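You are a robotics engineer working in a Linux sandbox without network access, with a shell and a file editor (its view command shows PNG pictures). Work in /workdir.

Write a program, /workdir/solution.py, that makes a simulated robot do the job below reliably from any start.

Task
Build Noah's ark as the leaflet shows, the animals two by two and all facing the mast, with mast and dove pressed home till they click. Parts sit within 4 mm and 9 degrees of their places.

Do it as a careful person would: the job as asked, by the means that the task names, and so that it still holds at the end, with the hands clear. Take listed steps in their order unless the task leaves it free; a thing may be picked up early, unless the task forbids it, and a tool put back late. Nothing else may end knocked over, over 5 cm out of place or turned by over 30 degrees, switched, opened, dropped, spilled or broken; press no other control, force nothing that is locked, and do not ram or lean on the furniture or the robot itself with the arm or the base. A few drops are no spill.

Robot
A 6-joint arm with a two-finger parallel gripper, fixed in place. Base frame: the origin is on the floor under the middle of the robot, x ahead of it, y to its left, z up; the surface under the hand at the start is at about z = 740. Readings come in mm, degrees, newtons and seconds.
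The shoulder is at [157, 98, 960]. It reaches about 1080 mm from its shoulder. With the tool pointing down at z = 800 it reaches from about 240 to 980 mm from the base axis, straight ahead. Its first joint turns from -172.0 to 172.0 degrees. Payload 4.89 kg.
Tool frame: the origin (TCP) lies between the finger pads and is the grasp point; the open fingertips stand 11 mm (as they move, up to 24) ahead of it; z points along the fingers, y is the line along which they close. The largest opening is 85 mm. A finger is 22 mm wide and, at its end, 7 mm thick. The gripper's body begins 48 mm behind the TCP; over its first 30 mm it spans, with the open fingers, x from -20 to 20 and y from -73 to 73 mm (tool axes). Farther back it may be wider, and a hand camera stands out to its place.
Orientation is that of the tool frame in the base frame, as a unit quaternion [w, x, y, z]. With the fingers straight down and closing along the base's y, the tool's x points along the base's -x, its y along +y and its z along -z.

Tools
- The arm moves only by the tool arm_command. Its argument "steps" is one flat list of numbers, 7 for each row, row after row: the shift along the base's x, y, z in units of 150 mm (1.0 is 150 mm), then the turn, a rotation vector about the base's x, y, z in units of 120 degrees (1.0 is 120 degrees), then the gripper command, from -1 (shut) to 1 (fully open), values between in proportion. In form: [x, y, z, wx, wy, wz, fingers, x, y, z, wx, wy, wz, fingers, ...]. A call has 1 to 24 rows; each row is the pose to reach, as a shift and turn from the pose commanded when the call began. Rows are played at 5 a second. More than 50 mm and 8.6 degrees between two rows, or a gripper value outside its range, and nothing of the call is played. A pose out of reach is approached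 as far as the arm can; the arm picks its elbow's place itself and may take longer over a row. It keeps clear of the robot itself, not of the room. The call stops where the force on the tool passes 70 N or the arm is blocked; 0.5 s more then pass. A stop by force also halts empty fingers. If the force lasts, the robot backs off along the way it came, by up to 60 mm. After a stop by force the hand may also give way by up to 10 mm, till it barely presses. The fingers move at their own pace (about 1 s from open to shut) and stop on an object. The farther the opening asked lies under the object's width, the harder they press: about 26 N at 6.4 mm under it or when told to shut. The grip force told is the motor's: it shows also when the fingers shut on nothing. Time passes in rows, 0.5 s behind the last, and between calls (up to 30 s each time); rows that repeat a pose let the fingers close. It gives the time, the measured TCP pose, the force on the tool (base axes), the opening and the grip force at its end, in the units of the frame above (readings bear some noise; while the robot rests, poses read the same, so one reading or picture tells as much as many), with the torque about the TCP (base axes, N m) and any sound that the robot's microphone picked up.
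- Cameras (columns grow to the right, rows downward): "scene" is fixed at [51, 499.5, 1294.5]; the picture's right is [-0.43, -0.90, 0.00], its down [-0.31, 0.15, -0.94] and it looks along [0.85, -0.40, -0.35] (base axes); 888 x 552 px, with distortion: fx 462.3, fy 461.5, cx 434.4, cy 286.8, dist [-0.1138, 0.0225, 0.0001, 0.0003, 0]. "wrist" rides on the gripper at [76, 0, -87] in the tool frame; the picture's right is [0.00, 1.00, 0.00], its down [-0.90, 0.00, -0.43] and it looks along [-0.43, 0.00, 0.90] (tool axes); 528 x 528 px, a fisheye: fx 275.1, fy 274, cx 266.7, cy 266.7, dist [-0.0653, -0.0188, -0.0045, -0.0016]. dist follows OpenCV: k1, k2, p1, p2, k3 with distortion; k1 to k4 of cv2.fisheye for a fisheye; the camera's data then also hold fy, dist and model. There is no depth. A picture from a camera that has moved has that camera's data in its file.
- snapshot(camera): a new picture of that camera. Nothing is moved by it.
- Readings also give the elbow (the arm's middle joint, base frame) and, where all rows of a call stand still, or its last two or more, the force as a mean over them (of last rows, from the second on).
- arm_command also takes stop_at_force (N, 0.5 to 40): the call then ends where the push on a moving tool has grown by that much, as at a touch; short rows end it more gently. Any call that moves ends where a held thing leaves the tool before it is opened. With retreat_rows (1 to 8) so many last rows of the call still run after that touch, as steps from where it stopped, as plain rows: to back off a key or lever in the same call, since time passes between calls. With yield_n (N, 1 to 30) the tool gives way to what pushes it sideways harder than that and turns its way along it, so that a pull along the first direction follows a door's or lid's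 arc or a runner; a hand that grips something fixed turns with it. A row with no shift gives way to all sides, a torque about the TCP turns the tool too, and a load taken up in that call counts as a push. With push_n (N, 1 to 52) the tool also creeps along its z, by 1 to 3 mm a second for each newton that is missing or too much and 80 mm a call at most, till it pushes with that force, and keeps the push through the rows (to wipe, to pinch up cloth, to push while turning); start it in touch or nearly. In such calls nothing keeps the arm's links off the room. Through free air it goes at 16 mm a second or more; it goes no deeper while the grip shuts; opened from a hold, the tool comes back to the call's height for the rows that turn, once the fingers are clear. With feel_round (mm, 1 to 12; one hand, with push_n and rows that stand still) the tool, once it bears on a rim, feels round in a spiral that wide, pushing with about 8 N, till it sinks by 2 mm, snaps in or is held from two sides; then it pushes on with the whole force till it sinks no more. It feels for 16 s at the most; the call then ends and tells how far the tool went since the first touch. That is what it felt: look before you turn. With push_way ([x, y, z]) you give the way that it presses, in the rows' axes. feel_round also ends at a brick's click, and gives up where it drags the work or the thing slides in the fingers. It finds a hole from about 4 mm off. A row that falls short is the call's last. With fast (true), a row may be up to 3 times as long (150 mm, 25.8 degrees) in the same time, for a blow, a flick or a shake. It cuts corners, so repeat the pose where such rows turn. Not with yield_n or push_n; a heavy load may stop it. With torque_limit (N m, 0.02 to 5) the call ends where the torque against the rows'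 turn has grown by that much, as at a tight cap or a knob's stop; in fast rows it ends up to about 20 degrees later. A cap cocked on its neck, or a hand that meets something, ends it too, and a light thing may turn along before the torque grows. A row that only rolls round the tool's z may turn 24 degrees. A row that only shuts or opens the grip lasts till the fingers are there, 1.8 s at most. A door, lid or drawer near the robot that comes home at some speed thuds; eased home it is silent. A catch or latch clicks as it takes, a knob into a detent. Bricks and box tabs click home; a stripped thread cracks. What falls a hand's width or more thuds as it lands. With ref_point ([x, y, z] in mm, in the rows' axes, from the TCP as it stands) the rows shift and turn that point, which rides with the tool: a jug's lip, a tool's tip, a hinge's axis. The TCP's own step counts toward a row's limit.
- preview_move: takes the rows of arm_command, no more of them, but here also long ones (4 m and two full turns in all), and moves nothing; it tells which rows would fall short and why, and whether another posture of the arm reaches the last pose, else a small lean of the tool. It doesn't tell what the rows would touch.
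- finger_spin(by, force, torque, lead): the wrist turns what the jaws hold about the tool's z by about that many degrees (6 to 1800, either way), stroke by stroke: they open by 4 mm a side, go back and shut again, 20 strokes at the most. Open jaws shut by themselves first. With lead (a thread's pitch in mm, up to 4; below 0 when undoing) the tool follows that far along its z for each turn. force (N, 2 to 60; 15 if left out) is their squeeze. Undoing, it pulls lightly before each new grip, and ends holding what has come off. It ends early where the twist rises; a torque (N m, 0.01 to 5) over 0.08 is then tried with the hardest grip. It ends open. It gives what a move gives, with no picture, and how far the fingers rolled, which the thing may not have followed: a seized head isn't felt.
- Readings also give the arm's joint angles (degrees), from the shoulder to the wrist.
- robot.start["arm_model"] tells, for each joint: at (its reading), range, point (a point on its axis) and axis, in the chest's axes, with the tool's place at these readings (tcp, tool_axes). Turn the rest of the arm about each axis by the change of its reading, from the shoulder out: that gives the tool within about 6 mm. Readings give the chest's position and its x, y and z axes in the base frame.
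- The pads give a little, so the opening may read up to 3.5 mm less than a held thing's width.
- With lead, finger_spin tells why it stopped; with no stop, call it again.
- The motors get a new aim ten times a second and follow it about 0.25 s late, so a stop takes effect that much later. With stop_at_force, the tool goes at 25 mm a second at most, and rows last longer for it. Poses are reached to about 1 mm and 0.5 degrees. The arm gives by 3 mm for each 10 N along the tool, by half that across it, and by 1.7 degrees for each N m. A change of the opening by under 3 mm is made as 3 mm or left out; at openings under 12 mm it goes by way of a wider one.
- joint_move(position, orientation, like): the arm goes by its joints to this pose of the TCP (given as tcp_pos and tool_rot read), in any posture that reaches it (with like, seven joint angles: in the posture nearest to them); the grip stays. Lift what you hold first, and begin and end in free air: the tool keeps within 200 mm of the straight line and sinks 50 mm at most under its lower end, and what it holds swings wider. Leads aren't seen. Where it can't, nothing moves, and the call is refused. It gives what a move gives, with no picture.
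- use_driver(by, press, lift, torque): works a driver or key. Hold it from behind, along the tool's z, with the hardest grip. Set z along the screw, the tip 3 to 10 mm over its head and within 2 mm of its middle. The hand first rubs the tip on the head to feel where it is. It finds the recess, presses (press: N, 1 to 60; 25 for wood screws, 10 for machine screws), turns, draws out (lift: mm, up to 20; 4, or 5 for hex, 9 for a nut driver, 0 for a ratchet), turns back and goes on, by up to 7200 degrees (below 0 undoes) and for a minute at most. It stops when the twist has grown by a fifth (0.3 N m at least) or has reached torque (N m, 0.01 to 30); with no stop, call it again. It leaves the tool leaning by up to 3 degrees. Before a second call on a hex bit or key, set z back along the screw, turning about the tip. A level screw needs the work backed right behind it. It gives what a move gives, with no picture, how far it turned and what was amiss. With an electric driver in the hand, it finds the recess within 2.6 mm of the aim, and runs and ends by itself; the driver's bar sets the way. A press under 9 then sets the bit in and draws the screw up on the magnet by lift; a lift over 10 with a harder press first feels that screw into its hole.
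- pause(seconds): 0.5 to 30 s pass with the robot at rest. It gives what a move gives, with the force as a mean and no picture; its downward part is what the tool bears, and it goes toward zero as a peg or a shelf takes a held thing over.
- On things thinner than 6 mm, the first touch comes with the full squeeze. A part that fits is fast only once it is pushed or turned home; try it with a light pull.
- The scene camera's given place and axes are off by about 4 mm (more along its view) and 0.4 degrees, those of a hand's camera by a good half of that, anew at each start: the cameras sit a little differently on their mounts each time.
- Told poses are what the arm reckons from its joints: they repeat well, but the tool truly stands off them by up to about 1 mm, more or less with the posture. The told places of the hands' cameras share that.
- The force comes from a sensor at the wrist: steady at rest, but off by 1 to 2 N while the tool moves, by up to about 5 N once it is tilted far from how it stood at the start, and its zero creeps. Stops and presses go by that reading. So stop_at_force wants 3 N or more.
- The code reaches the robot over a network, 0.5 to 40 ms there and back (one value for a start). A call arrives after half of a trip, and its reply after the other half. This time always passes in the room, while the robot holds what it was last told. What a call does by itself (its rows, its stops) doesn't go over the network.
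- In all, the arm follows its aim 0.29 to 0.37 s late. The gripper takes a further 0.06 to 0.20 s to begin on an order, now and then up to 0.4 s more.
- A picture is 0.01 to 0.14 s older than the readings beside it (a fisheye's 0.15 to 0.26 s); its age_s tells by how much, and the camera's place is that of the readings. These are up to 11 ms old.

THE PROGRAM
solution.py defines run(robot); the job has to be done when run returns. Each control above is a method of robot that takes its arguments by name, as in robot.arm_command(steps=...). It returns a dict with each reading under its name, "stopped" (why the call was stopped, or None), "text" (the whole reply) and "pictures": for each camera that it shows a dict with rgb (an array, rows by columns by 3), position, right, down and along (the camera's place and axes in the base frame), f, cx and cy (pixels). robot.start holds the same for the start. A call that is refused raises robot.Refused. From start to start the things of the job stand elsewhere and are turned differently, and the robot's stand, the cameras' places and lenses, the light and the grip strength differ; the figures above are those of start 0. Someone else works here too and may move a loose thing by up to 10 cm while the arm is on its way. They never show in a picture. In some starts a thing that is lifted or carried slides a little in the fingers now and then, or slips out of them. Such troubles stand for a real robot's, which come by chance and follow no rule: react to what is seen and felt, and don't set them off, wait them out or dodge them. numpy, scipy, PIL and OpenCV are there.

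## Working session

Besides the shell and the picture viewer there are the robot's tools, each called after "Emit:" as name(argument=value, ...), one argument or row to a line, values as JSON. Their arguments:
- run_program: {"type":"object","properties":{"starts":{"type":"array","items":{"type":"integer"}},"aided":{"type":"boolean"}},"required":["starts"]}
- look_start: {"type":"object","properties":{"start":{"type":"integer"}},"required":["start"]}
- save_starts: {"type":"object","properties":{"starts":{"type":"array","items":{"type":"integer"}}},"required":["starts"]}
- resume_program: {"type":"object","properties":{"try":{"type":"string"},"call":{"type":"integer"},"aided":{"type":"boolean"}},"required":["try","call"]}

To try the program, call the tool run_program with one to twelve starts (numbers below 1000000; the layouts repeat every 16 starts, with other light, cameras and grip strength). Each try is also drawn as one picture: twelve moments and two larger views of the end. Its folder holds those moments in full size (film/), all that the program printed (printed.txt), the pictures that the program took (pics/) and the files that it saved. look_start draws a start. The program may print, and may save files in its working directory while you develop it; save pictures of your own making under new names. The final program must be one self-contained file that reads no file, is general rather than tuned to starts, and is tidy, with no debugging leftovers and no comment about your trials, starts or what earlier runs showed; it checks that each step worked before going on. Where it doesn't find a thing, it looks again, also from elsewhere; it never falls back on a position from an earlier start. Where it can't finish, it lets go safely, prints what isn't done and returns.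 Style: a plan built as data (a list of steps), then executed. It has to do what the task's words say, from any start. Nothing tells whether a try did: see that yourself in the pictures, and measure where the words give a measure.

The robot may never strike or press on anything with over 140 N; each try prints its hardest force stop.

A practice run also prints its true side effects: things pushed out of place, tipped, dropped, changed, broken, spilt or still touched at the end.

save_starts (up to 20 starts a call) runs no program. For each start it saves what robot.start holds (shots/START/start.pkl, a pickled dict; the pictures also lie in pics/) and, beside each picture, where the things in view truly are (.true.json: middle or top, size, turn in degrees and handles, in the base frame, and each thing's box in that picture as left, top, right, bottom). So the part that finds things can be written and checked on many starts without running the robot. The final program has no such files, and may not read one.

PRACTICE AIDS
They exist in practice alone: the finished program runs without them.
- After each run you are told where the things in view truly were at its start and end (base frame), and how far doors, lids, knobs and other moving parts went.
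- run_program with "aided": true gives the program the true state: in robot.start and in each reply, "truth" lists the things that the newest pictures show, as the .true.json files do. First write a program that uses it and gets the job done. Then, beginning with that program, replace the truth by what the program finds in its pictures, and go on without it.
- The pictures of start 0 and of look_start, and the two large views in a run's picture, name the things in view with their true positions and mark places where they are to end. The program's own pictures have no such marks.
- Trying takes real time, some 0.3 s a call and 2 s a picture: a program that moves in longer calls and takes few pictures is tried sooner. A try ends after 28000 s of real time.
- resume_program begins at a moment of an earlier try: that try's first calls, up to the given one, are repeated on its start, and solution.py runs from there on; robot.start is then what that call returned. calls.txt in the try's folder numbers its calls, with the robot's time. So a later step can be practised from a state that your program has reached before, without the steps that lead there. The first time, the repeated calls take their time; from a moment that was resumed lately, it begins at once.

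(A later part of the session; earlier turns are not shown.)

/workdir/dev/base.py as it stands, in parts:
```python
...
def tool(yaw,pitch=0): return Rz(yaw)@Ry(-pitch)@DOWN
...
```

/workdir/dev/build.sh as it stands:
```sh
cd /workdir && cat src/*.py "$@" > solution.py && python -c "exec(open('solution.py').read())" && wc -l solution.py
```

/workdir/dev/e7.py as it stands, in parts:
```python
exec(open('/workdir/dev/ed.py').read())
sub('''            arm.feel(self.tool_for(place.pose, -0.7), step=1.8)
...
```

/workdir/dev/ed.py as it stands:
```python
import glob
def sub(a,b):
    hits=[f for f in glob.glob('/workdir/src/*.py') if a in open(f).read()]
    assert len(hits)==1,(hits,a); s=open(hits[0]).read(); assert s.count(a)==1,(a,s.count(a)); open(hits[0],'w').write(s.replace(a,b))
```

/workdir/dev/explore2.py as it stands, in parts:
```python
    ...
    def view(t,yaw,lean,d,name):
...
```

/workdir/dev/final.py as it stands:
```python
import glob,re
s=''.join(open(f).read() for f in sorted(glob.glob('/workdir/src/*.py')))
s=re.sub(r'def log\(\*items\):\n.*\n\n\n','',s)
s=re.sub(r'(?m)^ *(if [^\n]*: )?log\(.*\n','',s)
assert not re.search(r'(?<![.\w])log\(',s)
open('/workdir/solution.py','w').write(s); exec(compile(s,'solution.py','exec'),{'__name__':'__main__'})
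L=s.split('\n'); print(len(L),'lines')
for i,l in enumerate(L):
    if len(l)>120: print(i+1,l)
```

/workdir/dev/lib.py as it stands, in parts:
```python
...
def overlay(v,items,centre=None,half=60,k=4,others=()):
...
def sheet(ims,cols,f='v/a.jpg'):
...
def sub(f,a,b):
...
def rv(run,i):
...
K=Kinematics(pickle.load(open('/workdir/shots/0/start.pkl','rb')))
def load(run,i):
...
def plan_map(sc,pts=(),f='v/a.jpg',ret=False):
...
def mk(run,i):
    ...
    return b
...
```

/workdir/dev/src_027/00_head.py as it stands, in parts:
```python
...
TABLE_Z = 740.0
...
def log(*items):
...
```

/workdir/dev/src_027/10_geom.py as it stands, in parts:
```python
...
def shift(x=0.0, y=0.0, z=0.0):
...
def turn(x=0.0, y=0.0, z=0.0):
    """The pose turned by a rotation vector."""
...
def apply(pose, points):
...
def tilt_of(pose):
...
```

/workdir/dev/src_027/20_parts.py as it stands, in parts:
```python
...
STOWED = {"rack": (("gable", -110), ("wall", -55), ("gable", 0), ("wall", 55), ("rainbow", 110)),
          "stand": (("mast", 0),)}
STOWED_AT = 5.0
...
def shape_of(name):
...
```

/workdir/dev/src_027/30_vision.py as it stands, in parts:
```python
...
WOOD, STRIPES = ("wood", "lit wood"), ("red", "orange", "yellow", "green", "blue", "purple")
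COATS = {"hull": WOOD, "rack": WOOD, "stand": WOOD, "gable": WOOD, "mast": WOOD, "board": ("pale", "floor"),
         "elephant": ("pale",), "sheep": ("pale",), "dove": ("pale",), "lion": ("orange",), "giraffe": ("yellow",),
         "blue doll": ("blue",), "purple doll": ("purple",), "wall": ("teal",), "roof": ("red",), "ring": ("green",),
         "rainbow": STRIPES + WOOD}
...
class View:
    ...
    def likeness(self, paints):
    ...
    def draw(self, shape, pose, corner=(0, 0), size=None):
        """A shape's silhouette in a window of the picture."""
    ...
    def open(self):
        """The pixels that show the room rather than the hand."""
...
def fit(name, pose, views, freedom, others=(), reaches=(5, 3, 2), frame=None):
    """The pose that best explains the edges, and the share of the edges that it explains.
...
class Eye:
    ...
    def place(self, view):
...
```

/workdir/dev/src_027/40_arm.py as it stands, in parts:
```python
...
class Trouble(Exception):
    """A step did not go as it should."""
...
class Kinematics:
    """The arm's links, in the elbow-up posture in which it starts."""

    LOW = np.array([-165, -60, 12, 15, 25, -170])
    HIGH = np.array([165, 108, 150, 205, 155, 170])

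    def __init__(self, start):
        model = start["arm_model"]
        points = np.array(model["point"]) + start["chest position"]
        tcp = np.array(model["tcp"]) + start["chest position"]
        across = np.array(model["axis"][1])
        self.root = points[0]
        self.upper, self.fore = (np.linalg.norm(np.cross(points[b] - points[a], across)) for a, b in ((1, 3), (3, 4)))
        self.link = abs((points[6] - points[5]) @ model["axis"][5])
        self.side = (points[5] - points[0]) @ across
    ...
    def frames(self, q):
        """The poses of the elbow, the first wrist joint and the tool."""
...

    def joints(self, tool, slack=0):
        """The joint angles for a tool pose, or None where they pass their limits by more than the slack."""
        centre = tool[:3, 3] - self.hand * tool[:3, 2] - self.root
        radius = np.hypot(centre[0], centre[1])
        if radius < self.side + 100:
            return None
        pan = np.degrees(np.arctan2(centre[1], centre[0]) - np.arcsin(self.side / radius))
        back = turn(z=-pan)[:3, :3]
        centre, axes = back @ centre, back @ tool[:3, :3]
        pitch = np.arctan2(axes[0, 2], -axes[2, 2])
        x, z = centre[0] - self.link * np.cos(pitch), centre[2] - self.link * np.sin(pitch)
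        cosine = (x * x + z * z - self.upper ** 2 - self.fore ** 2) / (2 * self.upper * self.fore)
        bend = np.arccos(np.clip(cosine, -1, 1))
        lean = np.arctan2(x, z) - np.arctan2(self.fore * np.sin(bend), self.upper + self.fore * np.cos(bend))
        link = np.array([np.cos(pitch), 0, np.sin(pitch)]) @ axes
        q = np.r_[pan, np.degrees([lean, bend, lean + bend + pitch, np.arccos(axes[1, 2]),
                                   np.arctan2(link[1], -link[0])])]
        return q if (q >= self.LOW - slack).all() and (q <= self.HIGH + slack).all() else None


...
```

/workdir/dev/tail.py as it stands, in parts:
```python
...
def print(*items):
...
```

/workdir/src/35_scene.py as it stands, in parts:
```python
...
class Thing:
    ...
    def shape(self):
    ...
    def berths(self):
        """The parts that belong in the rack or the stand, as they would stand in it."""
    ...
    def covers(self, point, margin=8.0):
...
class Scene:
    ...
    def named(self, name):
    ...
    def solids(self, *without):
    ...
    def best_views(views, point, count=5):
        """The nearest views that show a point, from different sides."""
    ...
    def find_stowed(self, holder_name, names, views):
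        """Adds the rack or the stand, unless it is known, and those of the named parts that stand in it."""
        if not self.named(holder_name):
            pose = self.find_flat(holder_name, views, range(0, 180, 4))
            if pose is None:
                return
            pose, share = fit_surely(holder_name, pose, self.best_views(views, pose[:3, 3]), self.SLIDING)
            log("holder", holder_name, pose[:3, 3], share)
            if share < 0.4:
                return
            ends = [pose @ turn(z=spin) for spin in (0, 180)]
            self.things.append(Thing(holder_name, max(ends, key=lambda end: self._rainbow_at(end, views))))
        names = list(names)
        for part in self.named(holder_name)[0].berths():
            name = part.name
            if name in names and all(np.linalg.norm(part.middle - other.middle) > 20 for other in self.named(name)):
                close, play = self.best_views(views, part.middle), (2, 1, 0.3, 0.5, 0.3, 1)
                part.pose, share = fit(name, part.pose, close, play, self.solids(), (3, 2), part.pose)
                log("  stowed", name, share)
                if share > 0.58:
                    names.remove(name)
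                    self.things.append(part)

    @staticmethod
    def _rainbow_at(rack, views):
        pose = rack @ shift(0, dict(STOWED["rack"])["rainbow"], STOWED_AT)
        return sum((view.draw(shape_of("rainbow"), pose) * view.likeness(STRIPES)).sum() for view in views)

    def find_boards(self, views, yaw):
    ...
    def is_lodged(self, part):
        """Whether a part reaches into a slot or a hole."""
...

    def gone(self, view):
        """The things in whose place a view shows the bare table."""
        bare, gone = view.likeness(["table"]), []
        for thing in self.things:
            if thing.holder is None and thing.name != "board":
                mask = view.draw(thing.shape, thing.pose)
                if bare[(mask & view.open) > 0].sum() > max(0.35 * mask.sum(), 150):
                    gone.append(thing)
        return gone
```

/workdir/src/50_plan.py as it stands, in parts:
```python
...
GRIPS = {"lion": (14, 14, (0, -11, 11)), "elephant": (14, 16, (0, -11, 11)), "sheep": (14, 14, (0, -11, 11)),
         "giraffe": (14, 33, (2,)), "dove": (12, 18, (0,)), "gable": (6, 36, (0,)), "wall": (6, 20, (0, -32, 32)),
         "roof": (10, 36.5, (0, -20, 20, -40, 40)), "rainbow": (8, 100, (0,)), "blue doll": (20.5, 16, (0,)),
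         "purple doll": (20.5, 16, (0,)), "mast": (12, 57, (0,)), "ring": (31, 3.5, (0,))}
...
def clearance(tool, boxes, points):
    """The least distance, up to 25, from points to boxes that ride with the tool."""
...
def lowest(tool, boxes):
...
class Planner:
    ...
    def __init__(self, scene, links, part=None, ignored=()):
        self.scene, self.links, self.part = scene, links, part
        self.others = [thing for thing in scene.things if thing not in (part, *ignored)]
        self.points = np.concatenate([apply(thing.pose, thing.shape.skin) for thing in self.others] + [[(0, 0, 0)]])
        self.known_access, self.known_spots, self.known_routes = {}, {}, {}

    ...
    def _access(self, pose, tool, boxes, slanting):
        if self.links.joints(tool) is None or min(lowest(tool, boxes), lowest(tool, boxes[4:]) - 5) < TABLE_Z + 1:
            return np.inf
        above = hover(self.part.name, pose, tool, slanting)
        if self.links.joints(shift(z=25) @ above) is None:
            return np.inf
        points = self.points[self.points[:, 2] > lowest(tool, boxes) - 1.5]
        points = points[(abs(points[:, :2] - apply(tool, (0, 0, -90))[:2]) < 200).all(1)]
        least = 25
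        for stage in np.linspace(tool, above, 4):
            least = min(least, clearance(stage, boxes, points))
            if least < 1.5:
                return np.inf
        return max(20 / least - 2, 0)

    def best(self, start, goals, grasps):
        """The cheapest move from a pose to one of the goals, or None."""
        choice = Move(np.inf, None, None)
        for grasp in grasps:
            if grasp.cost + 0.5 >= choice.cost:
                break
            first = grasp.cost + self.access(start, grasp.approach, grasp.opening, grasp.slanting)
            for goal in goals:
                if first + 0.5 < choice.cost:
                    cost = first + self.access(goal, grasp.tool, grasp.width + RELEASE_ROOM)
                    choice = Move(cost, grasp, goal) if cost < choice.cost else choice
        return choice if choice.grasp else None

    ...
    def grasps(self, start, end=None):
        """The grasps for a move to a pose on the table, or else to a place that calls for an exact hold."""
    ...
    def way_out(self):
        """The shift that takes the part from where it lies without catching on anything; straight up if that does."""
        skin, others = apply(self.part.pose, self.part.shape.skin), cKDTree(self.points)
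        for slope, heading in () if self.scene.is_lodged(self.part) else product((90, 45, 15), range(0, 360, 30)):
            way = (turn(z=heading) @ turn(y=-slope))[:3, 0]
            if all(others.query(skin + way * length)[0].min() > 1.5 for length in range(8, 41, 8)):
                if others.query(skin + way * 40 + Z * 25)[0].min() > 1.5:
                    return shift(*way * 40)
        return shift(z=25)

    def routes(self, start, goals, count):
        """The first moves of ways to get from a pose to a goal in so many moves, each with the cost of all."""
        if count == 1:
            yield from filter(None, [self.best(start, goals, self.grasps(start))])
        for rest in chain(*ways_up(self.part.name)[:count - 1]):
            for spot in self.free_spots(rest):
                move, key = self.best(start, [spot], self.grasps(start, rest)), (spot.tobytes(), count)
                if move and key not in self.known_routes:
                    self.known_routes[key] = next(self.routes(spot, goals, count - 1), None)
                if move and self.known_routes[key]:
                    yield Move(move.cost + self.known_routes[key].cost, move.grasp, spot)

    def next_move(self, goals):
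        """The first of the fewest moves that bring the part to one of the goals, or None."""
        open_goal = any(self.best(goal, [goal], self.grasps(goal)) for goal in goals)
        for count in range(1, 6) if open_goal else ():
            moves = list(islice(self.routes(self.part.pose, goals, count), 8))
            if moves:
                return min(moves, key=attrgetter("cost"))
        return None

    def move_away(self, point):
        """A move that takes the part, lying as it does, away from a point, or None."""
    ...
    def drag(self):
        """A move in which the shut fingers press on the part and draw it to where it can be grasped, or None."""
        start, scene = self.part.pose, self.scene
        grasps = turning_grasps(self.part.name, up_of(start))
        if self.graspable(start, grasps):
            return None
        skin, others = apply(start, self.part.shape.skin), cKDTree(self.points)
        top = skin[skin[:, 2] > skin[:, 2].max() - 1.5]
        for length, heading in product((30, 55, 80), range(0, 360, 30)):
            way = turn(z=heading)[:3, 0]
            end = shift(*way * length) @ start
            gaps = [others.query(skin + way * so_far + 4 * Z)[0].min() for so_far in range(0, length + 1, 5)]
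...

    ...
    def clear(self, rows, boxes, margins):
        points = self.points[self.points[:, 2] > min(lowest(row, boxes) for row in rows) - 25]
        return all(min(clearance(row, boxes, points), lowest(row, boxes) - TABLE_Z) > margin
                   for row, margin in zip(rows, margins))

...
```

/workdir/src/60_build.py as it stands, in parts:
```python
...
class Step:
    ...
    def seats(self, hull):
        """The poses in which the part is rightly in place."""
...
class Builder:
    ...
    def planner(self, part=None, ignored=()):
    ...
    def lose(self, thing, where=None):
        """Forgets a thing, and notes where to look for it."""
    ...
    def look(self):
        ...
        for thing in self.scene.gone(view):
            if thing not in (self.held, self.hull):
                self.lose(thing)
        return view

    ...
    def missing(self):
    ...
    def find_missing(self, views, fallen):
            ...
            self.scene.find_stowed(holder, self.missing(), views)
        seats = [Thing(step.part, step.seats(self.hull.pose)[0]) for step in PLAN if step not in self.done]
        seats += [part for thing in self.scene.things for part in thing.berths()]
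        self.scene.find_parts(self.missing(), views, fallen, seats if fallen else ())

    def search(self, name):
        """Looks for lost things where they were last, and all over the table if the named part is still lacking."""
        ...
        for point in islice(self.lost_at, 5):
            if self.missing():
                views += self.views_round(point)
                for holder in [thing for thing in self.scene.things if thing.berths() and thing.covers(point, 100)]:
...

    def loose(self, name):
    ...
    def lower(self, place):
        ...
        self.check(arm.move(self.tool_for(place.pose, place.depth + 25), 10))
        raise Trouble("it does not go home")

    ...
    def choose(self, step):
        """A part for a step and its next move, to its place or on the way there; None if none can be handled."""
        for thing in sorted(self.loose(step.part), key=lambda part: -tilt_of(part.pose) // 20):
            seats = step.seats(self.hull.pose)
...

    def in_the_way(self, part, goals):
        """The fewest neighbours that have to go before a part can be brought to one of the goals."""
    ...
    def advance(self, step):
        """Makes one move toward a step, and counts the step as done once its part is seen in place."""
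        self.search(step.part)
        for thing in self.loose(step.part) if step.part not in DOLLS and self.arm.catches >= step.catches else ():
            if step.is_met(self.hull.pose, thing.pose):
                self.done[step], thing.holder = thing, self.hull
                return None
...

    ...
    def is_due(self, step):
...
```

View /workdir/v/a.jpg

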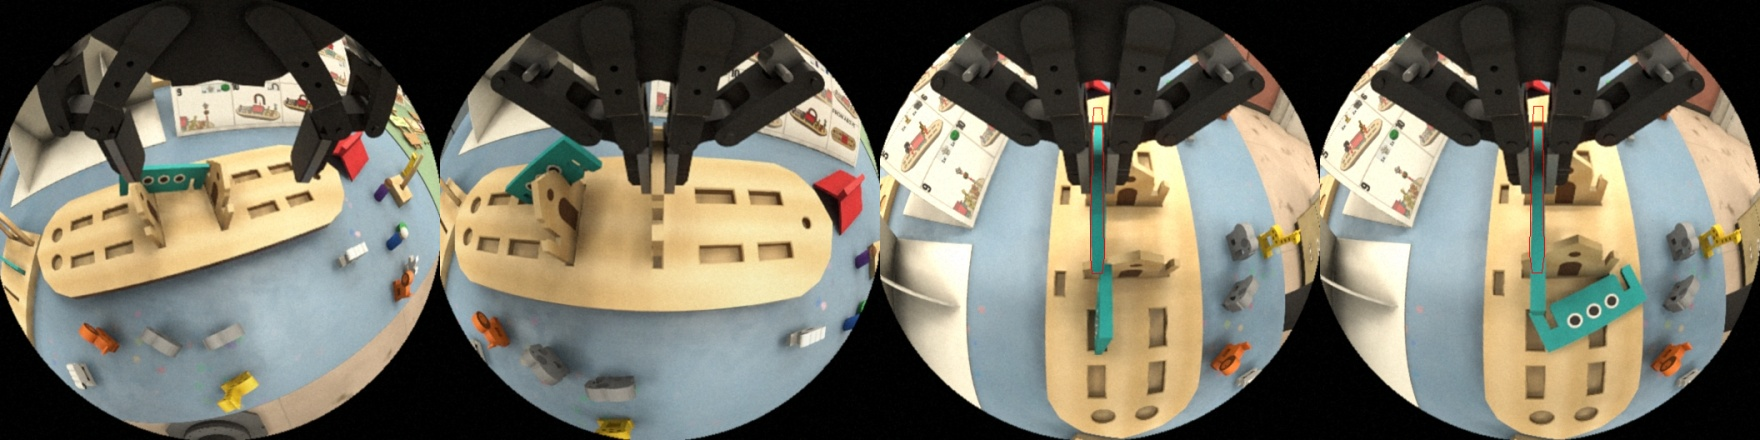

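```bash
cd /workdir && grep -n -A4 "^#52" runs/028_start76/log.txt | cut -c1-120; head -26 src/00_head.py | grep import; cat > dev/e1.py <<'E'
exec(open('/workdir/dev/ed.py').read())
sub('''    def joints(self, tool, slack=0):''','''    def spine(self, q):
        """Points along the middle of the forearm and the wrist."""
        elbow, wrist, _ = self.frames(q)
        knots = np.r_[[elbow[:3, 3]], apply(wrist, np.array([(0, 0, 0), (0, self.side, 0), (self.link, self.side, 0)]))]
        return np.linspace(knots[:-1], knots[1:], 9).reshape(-1, 3)

    def joints(self, tool, slack=0):''')
E
python dev/e1.py; cat > dev/t1.py <<'E'
exec(open('/workdir/dev/lib.py').read())
import os
for d in sorted(glob.glob('/workdir/runs/01[789]_*')+glob.glob('/workdir/runs/028_*')):
    run=d.split('/')[-1]; n=len(glob.glob(d+'/v*.pkl')); res=[]
    if not n: continue
    for i in range(9,min(n,90)):
        D=pickle.load(open(f'{d}/v{i:03d}.pkl','rb'))
        tall=[(nm,p) for nm,p in D['things'] if nm in('board','mast','rainbow')]
        if i<17: tall=[(nm,p) for nm,p in pickle.load(open(f'{d}/v017.pkl','rb'))['things'] if nm in('board','mast','rainbow')]
        q=K.joints(shift(z=-45*(D['gap']<80))@D['tool'],30)
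        if q is None: continue
        s=K.spine(q)
        res+= [(round(cKDTree(apply(p,shape_of(nm).skin[::2])).query(s)[0].min()),nm,i) for nm,p in tall]+[(round(s[:,2].min()-740),'table',i)]
    print(run,sorted(res)[:2],end=' | ')
E
timeout 550 python dev/t1.py
```

```text
134:#52 #53 #54   stowed wall 0.0
135-  stowed wall 0.98
136-   refit hull [0.14, 0.18, -0.0] [-0.0, -0.0, -0.03] 0.94
137-   refit gable [-1.0, 0.39, 1.22] [0.28, 0.01, 0.09] 0.84
138-   placed gable [0.08, -0.54, 1.22] 0.24
from collections import Counter
from contextlib import suppress
from dataclasses import dataclass
from functools import cached_property, lru_cache, partial
from itertools import chain, islice, product
from operator import attrgetter, itemgetter
import cv2
import numpy as np
from scipy.spatial import ConvexHull, cKDTree
from scipy.spatial.transform import Rotation
017_start41 [(113, 'table', 51), (132, 'board', 62)] | 017_start42 [(122, 'table', 83), (131, 'table', 47)] | 017_start43 [(116, 'table', 31), (155, 'rainbow', 64)] | 017_start44 [(102, 'rainbow', 35), (113, 'table', 39)] | 017_start45 [(92, 'mast', 43), (116, 'mast', 52)] | 017_start46 [(114, 'rainbow', 28), (143, 'mast', 35)] | 018_start47 [(109, 'mast', 35), (134, 'board', 45)] | 018_start48 [(121, 'table', 41), (163, 'board', 33)] | 018_start49 [(118, 'mast', 46), (131, 'board', 63)] | 018_start50 [(109, 'board', 49), (111, 'board', 42)] | 019_start51 [(111, 'table', 26), (151, 'rainbow', 25)] | 019_start52 [(111, 'board', 33), (116, 'table', 26)] | 019_start53 [(110, 'table', 26), (125, 'board', 34)] | 019_start54 [(64, 'mast', 30), (118, 'board', 54)] | 019_start55 [(110, 'table', 26), (119, 'mast', 30)] | 019_start56 [(111, 'table', 26), (118, 'board', 42)] | 019_start57 [(112, 'table', 26), (133, 'board', 33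)] | 019_start58 [(146, 'rainbow', 27), (152, 'board', 81)] | 019_start59 [(118, 'table', 28), (153, 'mast', 79)] | 019_start60 [(112, 'table', 26), (152, 'mast', 73)] | 019_start61 [(92, 'mast', 30), (154, 'rainbow', 26)] | 019_start62 [(114, 'rainbow', 26), (143, 'mast', 30)] | 028_start69 [(110, 'table', 29), (126, 'board', 44)] | 028_start70 [(64, 'mast', 43), (110, 'table', 38)] | 028_start73 [(113, 'table', 27), (130, 'table', 74)] | 028_start75 [(74, 'board', 61), (98, 'board', 61)] | 028_start76 [(107, 'board', 69), (111, 'table', 44)] | 028_start77 [(81, 'mast', 59), (91, 'mast', 50)] | 
```

```bash
cd /workdir && sed -n '/^def agreement/,/^def /p' src/30_vision.py; cat > dev/t1.py <<'E'
exec(open('/workdir/dev/lib.py').read())
def painted(part,close):
    masks=[v.draw(part.shape,part.pose) for v in close]
    return sum((m*v.open*v.likeness(COATS[part.name])).sum() for m,v in zip(masks,close))/(1+sum(m.sum() for m in masks))
r='028_start76'; sc=load(r,54); views=[rv(r,i) for i in (52,53,54)]
for p in sc.named('rack')[0].berths():
    close=sc.best_views(views,p.middle); print(p.name,len(close),painted(p,close))
    if p.name=='wall' and close: sheet([overlay(v,[(p.name,p.pose)]) for v in close],1)
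for d in sorted(glob.glob('/workdir/runs/019_*')+glob.glob('/workdir/runs/028_*')):
    r=d.split('/')[-1]; sc=load(r,16); views=[rv(r,i) for i in range(16)]
    print([round(float(painted(p,sc.best_views(views,p.middle))),2) for t in sc.things for p in t.berths()],end=' ')
E
timeout 550 python dev/t1.py
```

```text
def agreement(matches, pose, swell):
    """The share of the edges that lie where a pose puts them."""
    return float(np.concatenate([(abs(m.errors(pose, swell)) < 1) & (m.weights > 0) for m in matches]).mean())


def solve(errors, values, spread, tolerance):
gable 0 0.0
wall 0 0.0
gable 0 0.0
wall 1 0.0
rainbow 1 0.6528941389089956
[0.9, 0.57, 0.92, 0.5, 0.71, 0.61] [0.97, 0.59, 0.92, 0.55, 0.68, 0.73] [0.97, 0.55, 0.91, 0.49, 0.64, 0.63] [0.96, 0.48, 0.89, 0.49, 0.5, 0.77] [0.95, 0.55, 0.92, 0.53, 0.64, 0.75] [0.95, 0.49, 0.92, 0.48, 0.53, 0.8] [0.93, 0.49, 0.83, 0.47, 0.67, 0.75] [0.93, 0.52, 0.89, 0.5, 0.52, 0.77] [0.92, 0.56, 0.93, 0.54, 0.68, 0.72] [0.92, 0.59, 0.88, 0.55, 0.61, 0.75] [0.96, 0.54, 0.88, 0.5, 0.61, 0.74] [0.95, 0.48, 0.87, 0.5, 0.51, 0.79] [0.97, 0.59, 0.9, 0.53, 0.62, 0.63] [] [0.92, 0.44, 0.84, 0.48, 0.46, 0.74] [0.92, 0.56, 0.91, 0.53, 0.65, 0.7] [0.95, 0.56, 0.9, 0.51, 0.59, 0.73] [0.95, 0.55, 0.9, 0.51, 0.71, 0.76] 
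```

View /workdir/v/a.jpg

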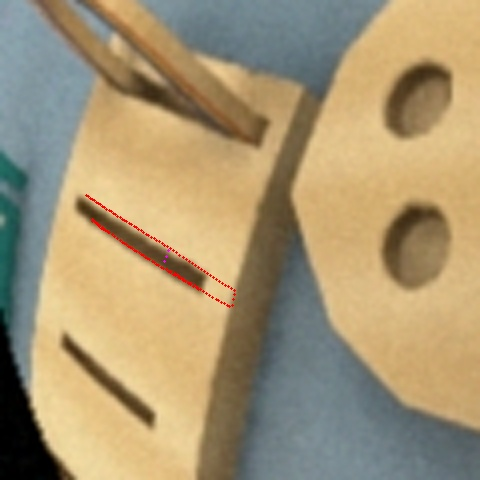

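```bash
cd /workdir && head -8 runs/028_start70/log.txt | cut -c1-150; cat > dev/e1.py <<'E'
exec(open('/workdir/dev/ed.py').read())
sub('''                log("  stowed", name, share)
                if share > 0.58:
''','''                log("  stowed", name, share, self.painted(part, close))
                if share > 0.58 and self.painted(part, close) > 0.25:
''')
sub('''            ends = [pose @ turn(z=spin) for spin in (0, 180)]
            self.things.append(Thing(holder_name, max(ends, key=lambda end: self._rainbow_at(end, views))))
''','''            ends = [Thing(holder_name, pose @ turn(z=spin)) for spin in (0, 180)]
            self.things.append(max(ends, key=lambda holder: self.painted(holder.berths()[-1], views)))
''')
sub('''    def _rainbow_at(rack, views):
        pose = rack @ shift(0, dict(STOWED["rack"])["rainbow"], STOWED_AT)
        return sum((view.draw(shape_of("rainbow"), pose) * view.likeness(STRIPES)).sum() for view in views)
''','''    def painted(thing, views):
        """The share of a thing's silhouettes that shows its coat."""
        masks = {view: view.draw(thing.shape, thing.pose) for view in views}
        shown = sum((mask * view.open * view.likeness(COATS[thing.name])).sum() for view, mask in masks.items())
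        return shown / (1 + sum(mask.sum() for mask in masks.values()))
''')
sub('''            if thing not in (self.held, self.hull):
                self.lose(thing)
''','''            if thing not in (self.held, self.hull) and not self.scene.is_outlined(view, thing):
                self.lose(thing)
''')
sub('''    def gone(self, view):''','''    def is_outlined(self, view, thing):
        """Whether a view shows a thing's edges where they should be."""
        share = fit(thing.name, thing.pose, [view], (1, 1, 1, 1, 1, 1), self.solids(thing), (3, 2))[1]
        log("   outlined", thing.name, share)
        return share > 0.6

    def gone(self, view):''')
sub('''        seats = [Thing(step.part, step.seats(self.hull.pose)[0]) for step in PLAN if step not in self.done]
''','''        seats = [Thing(step.part, shift(z=height) @ step.seats(self.hull.pose)[0])
                 for step in PLAN if step not in self.done for height in np.arange(0, step.depth, 18)]
''')
sub('''        self.search(step.part)
''','''        self.search(step.part)
        if not self.is_due(step):
            return None
''')
sub('''key=lambda part: -tilt_of(part.pose) // 20''','''key=lambda part: -(tilt_of(part.pose) // 6)''')
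sub('''        raise Trouble("it does not go home")''','''        self.lost_at.append(place.pose[:3, 3])
        raise Trouble("it does not go home")''')
sub('''            if self.missing():
                views +=''','''            if self.missing() or not views:
                views +=''')
sub('''        self.known_access, self.known_spots''','''        self.tree = cKDTree(self.points)
        self.known_access, self.known_spots''')
sub('''        if self.links.joints(shift(z=25) @ above) is None:
            return np.inf
''','''        if self.links.joints(shift(z=25) @ above) is None or not self.arm_fits(tool, 14):
            return np.inf
''')
sub('''    def best(self, start, goals, grasps):''','''    def arm_fits(self, tool, margin):
        """Whether the forearm and the wrist keep off the table and all that stands on it."""
        spine, room = self.links.spine(self.links.joints(tool, slack=30)), self.links.GIRTH + margin
        return min(spine[:, 2].min() - TABLE_Z, self.tree.query(spine, distance_upper_bound=room)[0].min()) > room

    def best(self, start, goals, grasps):''')
sub('''    HIGH = np.array([165, 108, 150, 205, 155, 170])
''','''    HIGH = np.array([165, 108, 150, 205, 155, 170])
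    GIRTH = 68  # how far the housings of the wrist stand out from its joints
''')
sub('''        return all(min(clearance(row, boxes, points), lowest(row, boxes) - TABLE_Z) > margin
''','''        return all(min(clearance(row, boxes, points), lowest(row, boxes) - TABLE_Z) > margin and self.arm_fits(row, 10)
''')
sub('''        skin, others = apply(self.part.pose, self.part.shape.skin), cKDTree(self.points)''','''        skin, others = apply(self.part.pose, self.part.shape.skin), self.tree''')
sub('''        skin, others = apply(start, self.part.shape.skin), cKDTree(self.points)''','''        skin, others = apply(start, self.part.shape.skin), self.tree''')
sub('''        open_goal = any(self.best(goal, [goal], self.grasps(goal)) for goal in goals)
''','''        if self.scene.is_lodged(self.part) and self.is_covered(self.part.pose):
            return None
        goals = [goal for goal in goals if not self.is_covered(goal)]
        open_goal = any(self.best(goal, [goal], self.grasps(goal)) for goal in goals)
''')
sub('''    def routes(self, start, goals, count):''','''    def is_covered(self, pose):
        """Whether a fallen part lies in the way of this one's going straight down to a pose, or up from it."""
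        column = np.concatenate([apply(shift(z=z) @ pose, self.part.shape.skin) for z in (5, 15, 25)])
        fallen = [thing for thing in self.others if thing.name in GRIPS and not thing.holder]
        return any(cKDTree(apply(thing.pose, thing.shape.skin)).query(column, distance_upper_bound=2)[0].min() < 2
                   for thing in fallen if thing.covers(pose[:3, 3], 130))

    def routes(self, start, goals, count):''')
E
python dev/e1.py; python dev/final.py; grep -n "STRIPES" src/*.py | cut -c1-170
```

```text
#0 #1 #2 flat hull 0.82
#3 #4 #5 #6 #7 #8 hull 0.26 [704.35, 456.42, 740.0] 134.98
#9 #10 #11 #12 #13 flat hull 0.7
#14 #15 #16 #17 #18 #19 hull 0.96 [713.5, 466.39, 740.0] -44.95
#20 #21 #22 #23 #24 #25 #26 flat board 0.81
flat board 0.63
flat board 0.42
flat rack 0.8
2094 lines
src/30_vision.py:17:WOOD, STRIPES = ("wood", "lit wood"), ("red", "orange", "yellow", "green", "blue", "purple")
src/30_vision.py:21:         "rainbow": STRIPES + WOOD}
```

```bash
cd /workdir && cat > dev/e1.py <<'E'
exec(open('/workdir/dev/ed.py').read())
sub('''        spine, room = self.links.spine(self.links.joints(tool, slack=30)), self.links.GIRTH + margin
''','''        joints = self.links.joints(tool, slack=40)
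        if joints is None:
            return False
        spine, room = self.links.spine(joints), self.links.GIRTH + margin
''')
E
python dev/e1.py; cat > dev/t1.py <<'E'
exec(open('/workdir/dev/lib.py').read())
class A: links=K
r='028_start69'; sc=load(r,62); v=rv(r,62); print([(t.name,sc.is_outlined(v,t)) for t in sc.gone(v)])
r='028_start75'; b=mk(r,204); b.arm=A; b.find_missing([rv(r,i) for i in (202,203,204)],True)
for m in b.scene.named('ring'):
    P=b.planner(m); mv=P.next_move(PLAN[16].seats(b.hull.pose)); print(mv and (mv.cost,mv.pose[:3,3]), P.way_out()[:3,3])
b=mk(r,112); b.arm=A; t0=time.time(); c=b.choose(PLAN[13]); print(c[1].cost,c[1].tool[:3,3],c[2].pose[:3,3],time.time()-t0)
r='028_start76'; b=mk(r,45); b.arm=A; b.drags=Counter(); t0=time.time(); print(b.choose(PLAN[0]), [t.name for t in b.in_the_way(b.loose('gable')[0],PLAN[0].seats(b.hull.pose))],time.time()-t0)
w=[t for t in b.scene.named('wall') if tilt_of(t.pose)>5][0]; mv=b.planner(w).move_away(w.middle); print(mv.cost,mv.pose[:3,3],b.planner(w).way_out()[:3,3])
b=mk(r,54); b.find_missing([rv(r,i) for i in (52,53,54)],True)
r='028_start69'; b=mk(r,160); plan_map(b.scene,[(857,498,750)])
E
timeout 550 python dev/t1.py | cut -c1-200
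```

```text
   outlined elephant 0.86
[('elephant', True)]
  found ring [785.01, 254.68, 902.45] 66.34 [0.44, 0.0, 0.9] 0.94
(0.0, array([786.35, 257.09, 858.02])) [ 0.  0. 25.]
1.129622667347754 [12.41 -0.   27.  ] [661.92 178.59 750.12] 0.5971145629882812
None ['wall'] 0.5976495742797852
0.0 [605. 580. 740.] [ 0.  0. 25.]
  stowed wall 0.0 0.0
  stowed wall 0.98 0.0
  found wall [614.59, 433.29, 830.49] 134.25 [-0.96, -0.0, 0.27] 0.93
```

View /workdir/v/a.jpg

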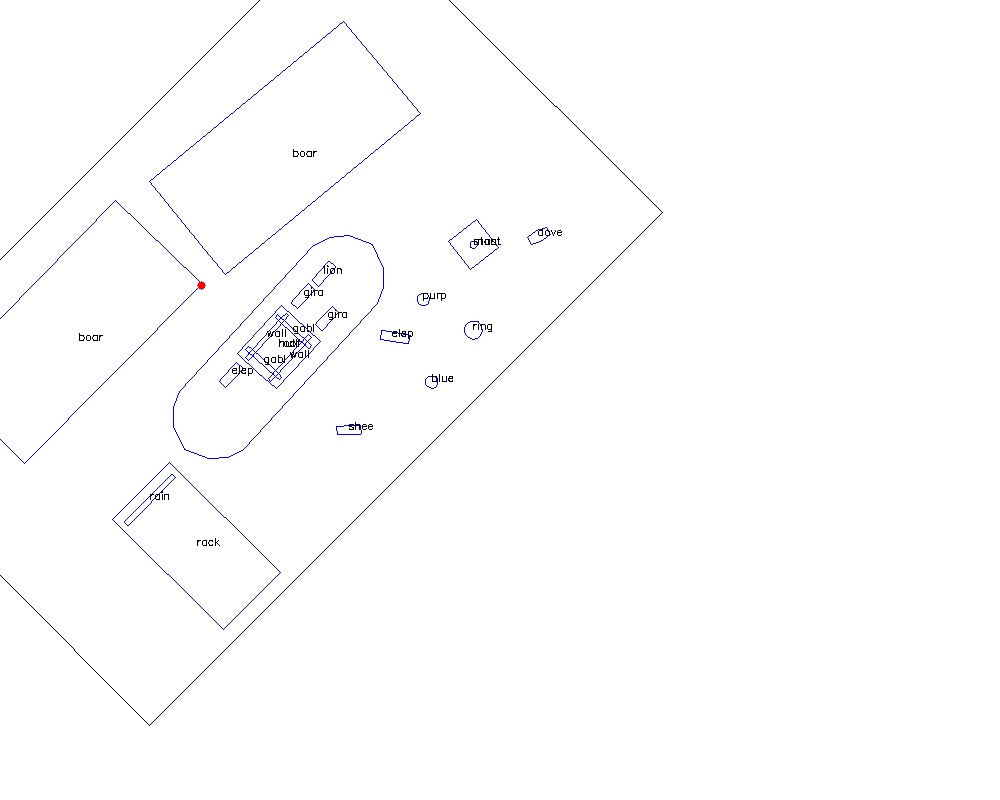

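```bash
cd /workdir && python dev/final.py && sh dev/build.sh dev/tail.py dev/drop.py && python -c "import solution"; du -sh runs; df -h . | tail -1
```

```text
2097 lines
2181 solution.py
13G	runs
/dev/vda        252G   14G   68G  17% /
```

Emit:
run_program(
  starts=[78,79,80,81,82,83],
  aided=true,
)

```text
start 78: the program ran to its end; ended at 1464 s after 718 calls; force stops 0; side effects: none; picture: runs/029_start78/film.png
truly, at the start (base frame, mm): ark hull middle [700.0, 343.0, 763.0], turned -48.0 degrees; cabin gable middle [374.0, 489.0, 782.0], turned -30.0 degrees; cabin wall middle [401.0, 537.0, 764.0], turned -30.0 degrees; cabin gable middle [428.0, 584.0, 782.0], turned -30.0 degrees; cabin wall middle [456.0, 632.0, 764.0], turned -30.0 degrees; cabin roof middle [1029.0, 60.0, 766.0], turned 60.0 degrees; wooden sheep middle [584.0, 258.0, 760.0], turned 104.0 degrees; wooden giraffe middle [500.0, 348.0, 782.0], turned 102.0 degrees; wooden lion middle [536.0, 195.0, 764.0], turned -164.0 degrees; wooden elephant middle [338.0, 374.0, 764.0], turned -52.0 degrees; wooden lion middle [825.0, -114.0, 764.0], turned -55.0 degrees; wooden elephant middle [700.0, 160.0, 764.0], turned 5.0 degrees; wooden sheep middle [649.0, 221.0, 760.0], turned -180.0 degrees; wooden giraffe middle [761.0, 77.0, 782.0], turned 92.0 degrees; blue peg doll middle [618.0, 52.0, 767.0], turned 76.0 degrees; purple peg doll middle [905.0, -97.0, 767.0], turned -21.0 degrees
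truly, at the end (base frame, mm): ark hull middle [700.0, 343.0, 763.0], turned -48.0 degrees; cabin gable middle [373.0, 489.0, 782.0], turned -30.0 degrees; cabin wall middle [401.0, 536.0, 764.0], turned -30.0 degrees; cabin gable middle [724.0, 317.0, 813.0], turned -138.0 degrees; cabin wall middle [455.0, 632.0, 764.0], turned -30.0 degrees; cabin roof middle [1029.0, 60.0, 766.0], turned 60.0 degrees; wooden sheep middle [586.0, 428.0, 796.0], turned -48.0 degrees; wooden giraffe middle [780.0, 294.0, 818.0], turned -47.0 degrees; wooden lion middle [815.0, 256.0, 800.0], turned -48.0 degrees; wooden elephant middle [621.0, 390.0, 800.0], turned -48.0 degrees; wooden lion middle [774.0, 220.0, 800.0], turned -48.0 degrees; wooden elephant middle [661.0, 426.0, 800.0], turned -47.0 degrees; wooden sheep middle [626.0, 464.0, 796.0], turned -48.0 degrees; wooden giraffe middle [740.0, 258.0, 818.0], turned -48.0 degrees; blue peg doll middle [558.0, 466.0, 803.0], turned -45.0 degrees; purple peg doll middle [589.0, 496.0, 803.0], turned -53.0 degrees
Not in place: gable, wall, wall, roof, rainbow

start 79: the program ran to its end; ended at 1118 s after 602 calls; force stops 0; side effects: none; picture: runs/029_start79/film.png
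truly, at the start (base frame, mm): ark hull middle [665.0, 362.0, 763.0], turned -46.0 degrees; cabin gable middle [293.0, 458.0, 782.0], turned -29.0 degrees; cabin wall middle [320.0, 506.0, 764.0], turned -29.0 degrees; cabin gable middle [346.0, 554.0, 782.0], turned -29.0 degrees; cabin wall middle [373.0, 602.0, 764.0], turned -29.0 degrees; cabin roof middle [974.0, 101.0, 766.0], turned -8.0 degrees; wooden sheep middle [422.0, 436.0, 760.0], turned -96.0 degrees; wooden giraffe middle [665.0, 536.0, 782.0], turned 53.0 degrees; wooden lion middle [521.0, 221.0, 764.0], turned 172.0 degrees; wooden elephant middle [561.0, 244.0, 764.0], turned 145.0 degrees; wooden lion middle [677.0, 167.0, 764.0], turned -126.0 degrees; wooden elephant middle [751.0, -54.0, 764.0], turned 111.0 degrees; wooden sheep middle [651.0, 99.0, 760.0], turned 35.0 degrees; wooden giraffe middle [852.0, 150.0, 782.0], turned -57.0 degrees; blue peg doll middle [802.0, 121.0, 767.0], turned -66.0 degrees; purple peg doll middle [776.0, 64.0, 767.0], turned 102.0 degrees
truly, at the end (base frame, mm): ark hull middle [665.0, 362.0, 763.0], turned -46.0 degrees; cabin gable middle [640.0, 388.0, 813.0], turned 44.0 degrees; cabin wall middle [683.0, 381.0, 805.0], turned -46.0 degrees; cabin wall middle [647.0, 343.0, 805.0], turned -46.0 degrees; cabin roof middle [665.0, 362.0, 843.0], turned -46.0 degrees; wooden sheep middle [587.0, 481.0, 796.0], turned -46.0 degrees; wooden giraffe middle [746.0, 315.0, 818.0], turned -46.0 degrees; wooden lion middle [781.0, 279.0, 800.0], turned -46.0 degrees; wooden elephant middle [623.0, 444.0, 800.0], turned -46.0 degrees; wooden lion middle [743.0, 241.0, 800.0], turned -46.0 degrees; wooden elephant middle [584.0, 405.0, 800.0], turned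 -46.0 degrees; wooden sheep middle [548.0, 442.0, 796.0], turned -46.0 degrees; wooden giraffe middle [708.0, 278.0, 818.0], turned -46.0 degrees; blue peg doll middle [519.0, 481.0, 803.0], turned -44.0 degrees; purple peg doll middle [549.0, 511.0, 803.0], turned -46.0 degrees; lookout ring middle [794.0, 228.0, 866.0], turned -10.0 degrees
The ark is built.

start 80: the program ran to its end; ended at 1367 s after 674 calls; force stops 0; side effects: none; picture: runs/029_start80/film.png
truly, at the start (base frame, mm): ark hull middle [752.0, 91.0, 763.0], turned -89.0 degrees; cabin gable middle [595.0, 451.0, 782.0], turned -79.0 degrees; cabin wall middle [649.0, 462.0, 764.0], turned -79.0 degrees; cabin gable middle [703.0, 472.0, 782.0], turned -79.0 degrees; cabin wall middle [757.0, 483.0, 764.0], turned -79.0 degrees; cabin roof middle [556.0, -389.0, 766.0], turned 134.0 degrees; wooden sheep middle [584.0, -84.0, 760.0], turned 16.0 degrees; wooden giraffe middle [540.0, 286.0, 782.0], turned 58.0 degrees; wooden lion middle [646.0, 302.0, 764.0], turned 85.0 degrees; wooden elephant middle [521.0, 104.0, 764.0], turned 125.0 degrees; wooden lion middle [576.0, 206.0, 764.0], turned 149.0 degrees; wooden elephant middle [587.0, -192.0, 764.0], turned 160.0 degrees; wooden sheep middle [580.0, 145.0, 760.0], turned 157.0 degrees; wooden giraffe middle [572.0, -258.0, 782.0], turned 119.0 degrees; blue peg doll middle [498.0, -81.0, 767.0], turned 165.0 degrees; purple peg doll middle [670.0, -170.0, 767.0], turned 169.0 degrees
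truly, at the end (base frame, mm): ark hull middle [754.0, 92.0, 763.0], turned -89.0 degrees; cabin gable middle [595.0, 451.0, 782.0], turned -79.0 degrees; cabin wall middle [649.0, 462.0, 764.0], turned -79.0 degrees; cabin gable middle [754.0, 56.0, 813.0], turned -179.0 degrees; cabin wall middle [757.0, 483.0, 764.0], turned -79.0 degrees; cabin roof middle [556.0, -389.0, 766.0], turned 134.0 degrees; wooden sheep middle [780.0, 232.0, 796.0], turned -89.0 degrees; wooden giraffe middle [781.0, 2.0, 818.0], turned -89.0 degrees; wooden lion middle [728.0, -50.0, 800.0], turned -90.0 degrees; wooden elephant middle [726.0, 178.0, 800.0], turned -90.0 degrees; wooden lion middle [782.0, -50.0, 800.0], turned -90.0 degrees; wooden elephant middle [780.0, 179.0, 800.0], turned -90.0 degrees; wooden sheep middle [726.0, 232.0, 796.0], turned -89.0 degrees; wooden giraffe middle [728.0, 2.0, 818.0], turned -89.0 degrees; blue peg doll middle [731.0, 278.0, 803.0], turned -88.0 degrees; purple peg doll middle [773.0, 278.0, 803.0], turned -90.0 degrees
Not in place: gable, wall, wall, roof

start 81: the program ran to its end; ended at 1638 s after 818 calls; force stops 0; side effects: none; picture: runs/029_start81/film.png
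truly, at the start (base frame, mm): ark hull middle [767.0, 189.0, 763.0], turned -41.0 degrees; cabin gable middle [420.0, 387.0, 782.0], turned -42.0 degrees; cabin wall middle [458.0, 428.0, 764.0], turned -42.0 degrees; cabin gable middle [495.0, 468.0, 782.0], turned -42.0 degrees; cabin wall middle [532.0, 509.0, 764.0], turned -42.0 degrees; cabin roof middle [1090.0, -67.0, 766.0], turned -55.0 degrees; wooden sheep middle [562.0, 152.0, 760.0], turned 94.0 degrees; wooden giraffe middle [708.0, 422.0, 782.0], turned 172.0 degrees; wooden lion middle [681.0, 79.0, 764.0], turned 20.0 degrees; wooden elephant middle [619.0, 15.0, 764.0], turned -28.0 degrees; wooden lion middle [790.0, -66.0, 764.0], turned -106.0 degrees; wooden elephant middle [497.0, 280.0, 764.0], turned -84.0 degrees; wooden sheep middle [616.0, 84.0, 760.0], turned -123.0 degrees; wooden giraffe middle [536.0, 82.0, 782.0], turned 104.0 degrees; blue peg doll middle [721.0, -85.0, 767.0], turned -43.0 degrees; purple peg doll middle [841.0, -129.0, 767.0], turned 12.0 degrees
truly, at the end (base frame, mm): ark hull middle [767.0, 189.0, 763.0], turned -41.0 degrees; cabin gable middle [740.0, 212.0, 813.0], turned -130.0 degrees; cabin wall middle [751.0, 169.0, 805.0], turned 140.0 degrees; cabin wall middle [785.0, 209.0, 805.0], turned 140.0 degrees; cabin roof middle [768.0, 188.0, 843.0], turned 139.0 degrees; wooden sheep middle [678.0, 301.0, 796.0], turned -41.0 degrees; wooden giraffe middle [853.0, 151.0, 818.0], turned -41.0 degrees; wooden lion middle [856.0, 77.0, 800.0], turned -40.0 degrees; wooden elephant middle [719.0, 266.0, 800.0], turned -40.0 degrees; wooden lion middle [892.0, 117.0, 800.0], turned -41.0 degrees; wooden elephant middle [683.0, 226.0, 800.0], turned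 -40.0 degrees; wooden sheep middle [643.0, 259.0, 796.0], turned -40.0 degrees; wooden giraffe middle [819.0, 110.0, 818.0], turned -40.0 degrees; blue peg doll middle [612.0, 294.0, 803.0], turned -39.0 degrees; purple peg doll middle [638.0, 327.0, 803.0], turned -41.0 degrees; lookout ring middle [966.0, -264.0, 748.0], turned -53.0 degrees
Not in place: mast, ring, dove, rainbow

start 82: the program ran to its end; ended at 1787 s after 910 calls; force stops 0; side effects: none; picture: runs/029_start82/film.png
truly, at the start (base frame, mm): ark hull middle [654.0, 338.0, 763.0], turned -43.0 degrees; cabin gable middle [272.0, 429.0, 782.0], turned -30.0 degrees; cabin wall middle [299.0, 477.0, 764.0], turned -30.0 degrees; cabin gable middle [327.0, 525.0, 782.0], turned -30.0 degrees; cabin wall middle [354.0, 573.0, 764.0], turned -30.0 degrees; cabin roof middle [887.0, 108.0, 766.0], turned 77.0 degrees; wooden sheep middle [420.0, 232.0, 760.0], turned -30.0 degrees; wooden giraffe middle [509.0, 594.0, 782.0], turned 116.0 degrees; wooden lion middle [371.0, 299.0, 764.0], turned -179.0 degrees; wooden elephant middle [373.0, 363.0, 764.0], turned 47.0 degrees; wooden lion middle [454.0, 370.0, 764.0], turned -104.0 degrees; wooden elephant middle [461.0, 275.0, 764.0], turned -137.0 degrees; wooden sheep middle [589.0, 40.0, 760.0], turned -133.0 degrees; wooden giraffe middle [534.0, 155.0, 782.0], turned -115.0 degrees; blue peg doll middle [659.0, 145.0, 767.0], turned -115.0 degrees; purple peg doll middle [643.0, 58.0, 767.0], turned -175.0 degrees
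truly, at the end (base frame, mm): ark hull middle [663.0, 333.0, 763.0], turned -46.0 degrees; cabin wall middle [681.0, 351.0, 805.0], turned -46.0 degrees; cabin gable middle [637.0, 359.0, 813.0], turned 44.0 degrees; cabin wall middle [643.0, 315.0, 805.0], turned -46.0 degrees; cabin roof middle [662.0, 334.0, 844.0], turned -46.0 degrees; wooden sheep middle [546.0, 414.0, 796.0], turned -46.0 degrees; wooden giraffe middle [739.0, 281.0, 819.0], turned -46.0 degrees; wooden lion middle [797.0, 234.0, 802.0], turned -45.0 degrees; wooden elephant middle [583.0, 376.0, 800.0], turned -46.0 degrees; wooden lion middle [741.0, 213.0, 800.0], turned -46.0 degrees; wooden elephant middle [621.0, 414.0, 800.0], turned -46.0 degrees; wooden sheep middle [586.0, 452.0, 796.0], turned -46.0 degrees; wooden giraffe middle [706.0, 249.0, 818.0], turned -46.0 degrees; blue peg doll middle [518.0, 452.0, 803.0], turned -45.0 degrees; purple peg doll middle [548.0, 482.0, 803.0], turned -46.0 degrees; lookout ring middle [785.0, 194.0, 867.0], turned -81.0 degrees
Not in place: giraffe, lion, dove, rainbow

start 83: the program ran to its end; ended at 1170 s after 568 calls; force stops 0; side effects: none; picture: runs/029_start83/film.png
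truly, at the start (base frame, mm): ark hull middle [656.0, 327.0, 763.0], turned -47.0 degrees; cabin gable middle [262.0, 431.0, 782.0], turned -45.0 degrees; cabin wall middle [301.0, 470.0, 764.0], turned -45.0 degrees; cabin gable middle [339.0, 509.0, 782.0], turned -45.0 degrees; cabin wall middle [378.0, 548.0, 764.0], turned -45.0 degrees; cabin roof middle [847.0, 48.0, 766.0], turned -35.0 degrees; wooden sheep middle [279.0, 599.0, 760.0], turned 12.0 degrees; wooden giraffe middle [468.0, 672.0, 782.0], turned -118.0 degrees; wooden lion middle [581.0, 217.0, 764.0], turned 145.0 degrees; wooden elephant middle [648.0, 37.0, 764.0], turned -147.0 degrees; wooden lion middle [390.0, 398.0, 764.0], turned -47.0 degrees; wooden elephant middle [312.0, 339.0, 764.0], turned 54.0 degrees; wooden sheep middle [473.0, 285.0, 760.0], turned -169.0 degrees; wooden giraffe middle [444.0, 212.0, 782.0], turned -67.0 degrees; blue peg doll middle [539.0, 278.0, 767.0], turned 54.0 degrees; purple peg doll middle [618.0, -27.0, 767.0], turned -12.0 degrees
truly, at the end (base frame, mm): ark hull middle [656.0, 328.0, 763.0], turned -47.0 degrees; cabin wall middle [675.0, 346.0, 805.0], turned -47.0 degrees; cabin gable middle [632.0, 354.0, 813.0], turned 43.0 degrees; cabin wall middle [637.0, 310.0, 805.0], turned -47.0 degrees; cabin roof middle [657.0, 327.0, 843.0], turned 133.0 degrees; wooden sheep middle [581.0, 448.0, 796.0], turned -47.0 degrees; wooden giraffe middle [697.0, 243.0, 818.0], turned -47.0 degrees; wooden lion middle [772.0, 242.0, 800.0], turned -47.0 degrees; wooden elephant middle [577.0, 373.0, 800.0], turned -47.0 degrees; wooden lion middle [730.0, 204.0, 800.0], turned -47.0 degrees; wooden elephant middle [617.0, 410.0, 800.0], turned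 -48.0 degrees; wooden sheep middle [542.0, 412.0, 796.0], turned -47.0 degrees; wooden giraffe middle [737.0, 280.0, 818.0], turned -47.0 degrees; blue peg doll middle [514.0, 451.0, 803.0], turned -45.0 degrees; purple peg doll middle [545.0, 480.0, 803.0], turned -48.0 degrees; lookout ring middle [534.0, 98.0, 748.0], turned 131.0 degrees
Not in place: lion, mast, ring, dove
```

```bash
cd /workdir; timeout 60 python dev/dr.py 029 | grep -v "^OK" | cut -c1-620 | head -60
```

```text
== 029_start78
FAIL  gable:w6c0->SEAT | #16 | #17 | #18 | placed gable [-0.55,0.97,0] 0.44 | #19 .. | !! gable: it is not to be found
FAIL  placed blue doll [0.12,-0.49,1.5] 2.2 | #133 .. | !! rainbow: it is not to be found
recovered: giraffe elephant* lion sheep purple doll mast rainbow
== 029_start79
recovered: gable giraffe lion sheep rainbow
== 029_start80
FAIL  gable:w6c0->SEAT | #16 | #17 | #18 | placed gable [-0.05,1,0] 0.71 | #19 .. outlined elephant 0.79 | #23 .. | !! gable: it is not to be found
recovered: elephant sheep blue doll ring* rainbow*
== 029_start81
FAIL  in the way [] | !! mast: there is no way to grasp it
FAIL  rainbow:w8c0->SEAT | #152 | LOST rainbow [570,553,808] | !! rainbow: it is not where it was seen | #153 .. | #156 .. | !! rainbow: it is not to be found
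recovered: roof giraffe elephant elephant lion sheep purple doll blue doll mast
== 029_start82
FAIL  placed dove [-4,-13,0.16] 7 | !! dove: it is out of place | LOST dove [782,193,911] | placed rainbow [2.4,-0.05,10] 6 | !! rainbow: it is out of place | LOST rainbow [708,373,848] | !! Not in place: giraffe,lion,dove,rainbow
recovered: roof elephant lion lion sheep blue doll mast ring rainbow giraffe* lion*
== 029_start83
FAIL  in the way ['lion'] | !! mast: there is no way to grasp it
FAIL  in the way ['mast'] | !! lion: there is no way to grasp it
recovered: giraffe giraffe blue doll* mast lion* rainbow elephant* rainbow*
50 8
```

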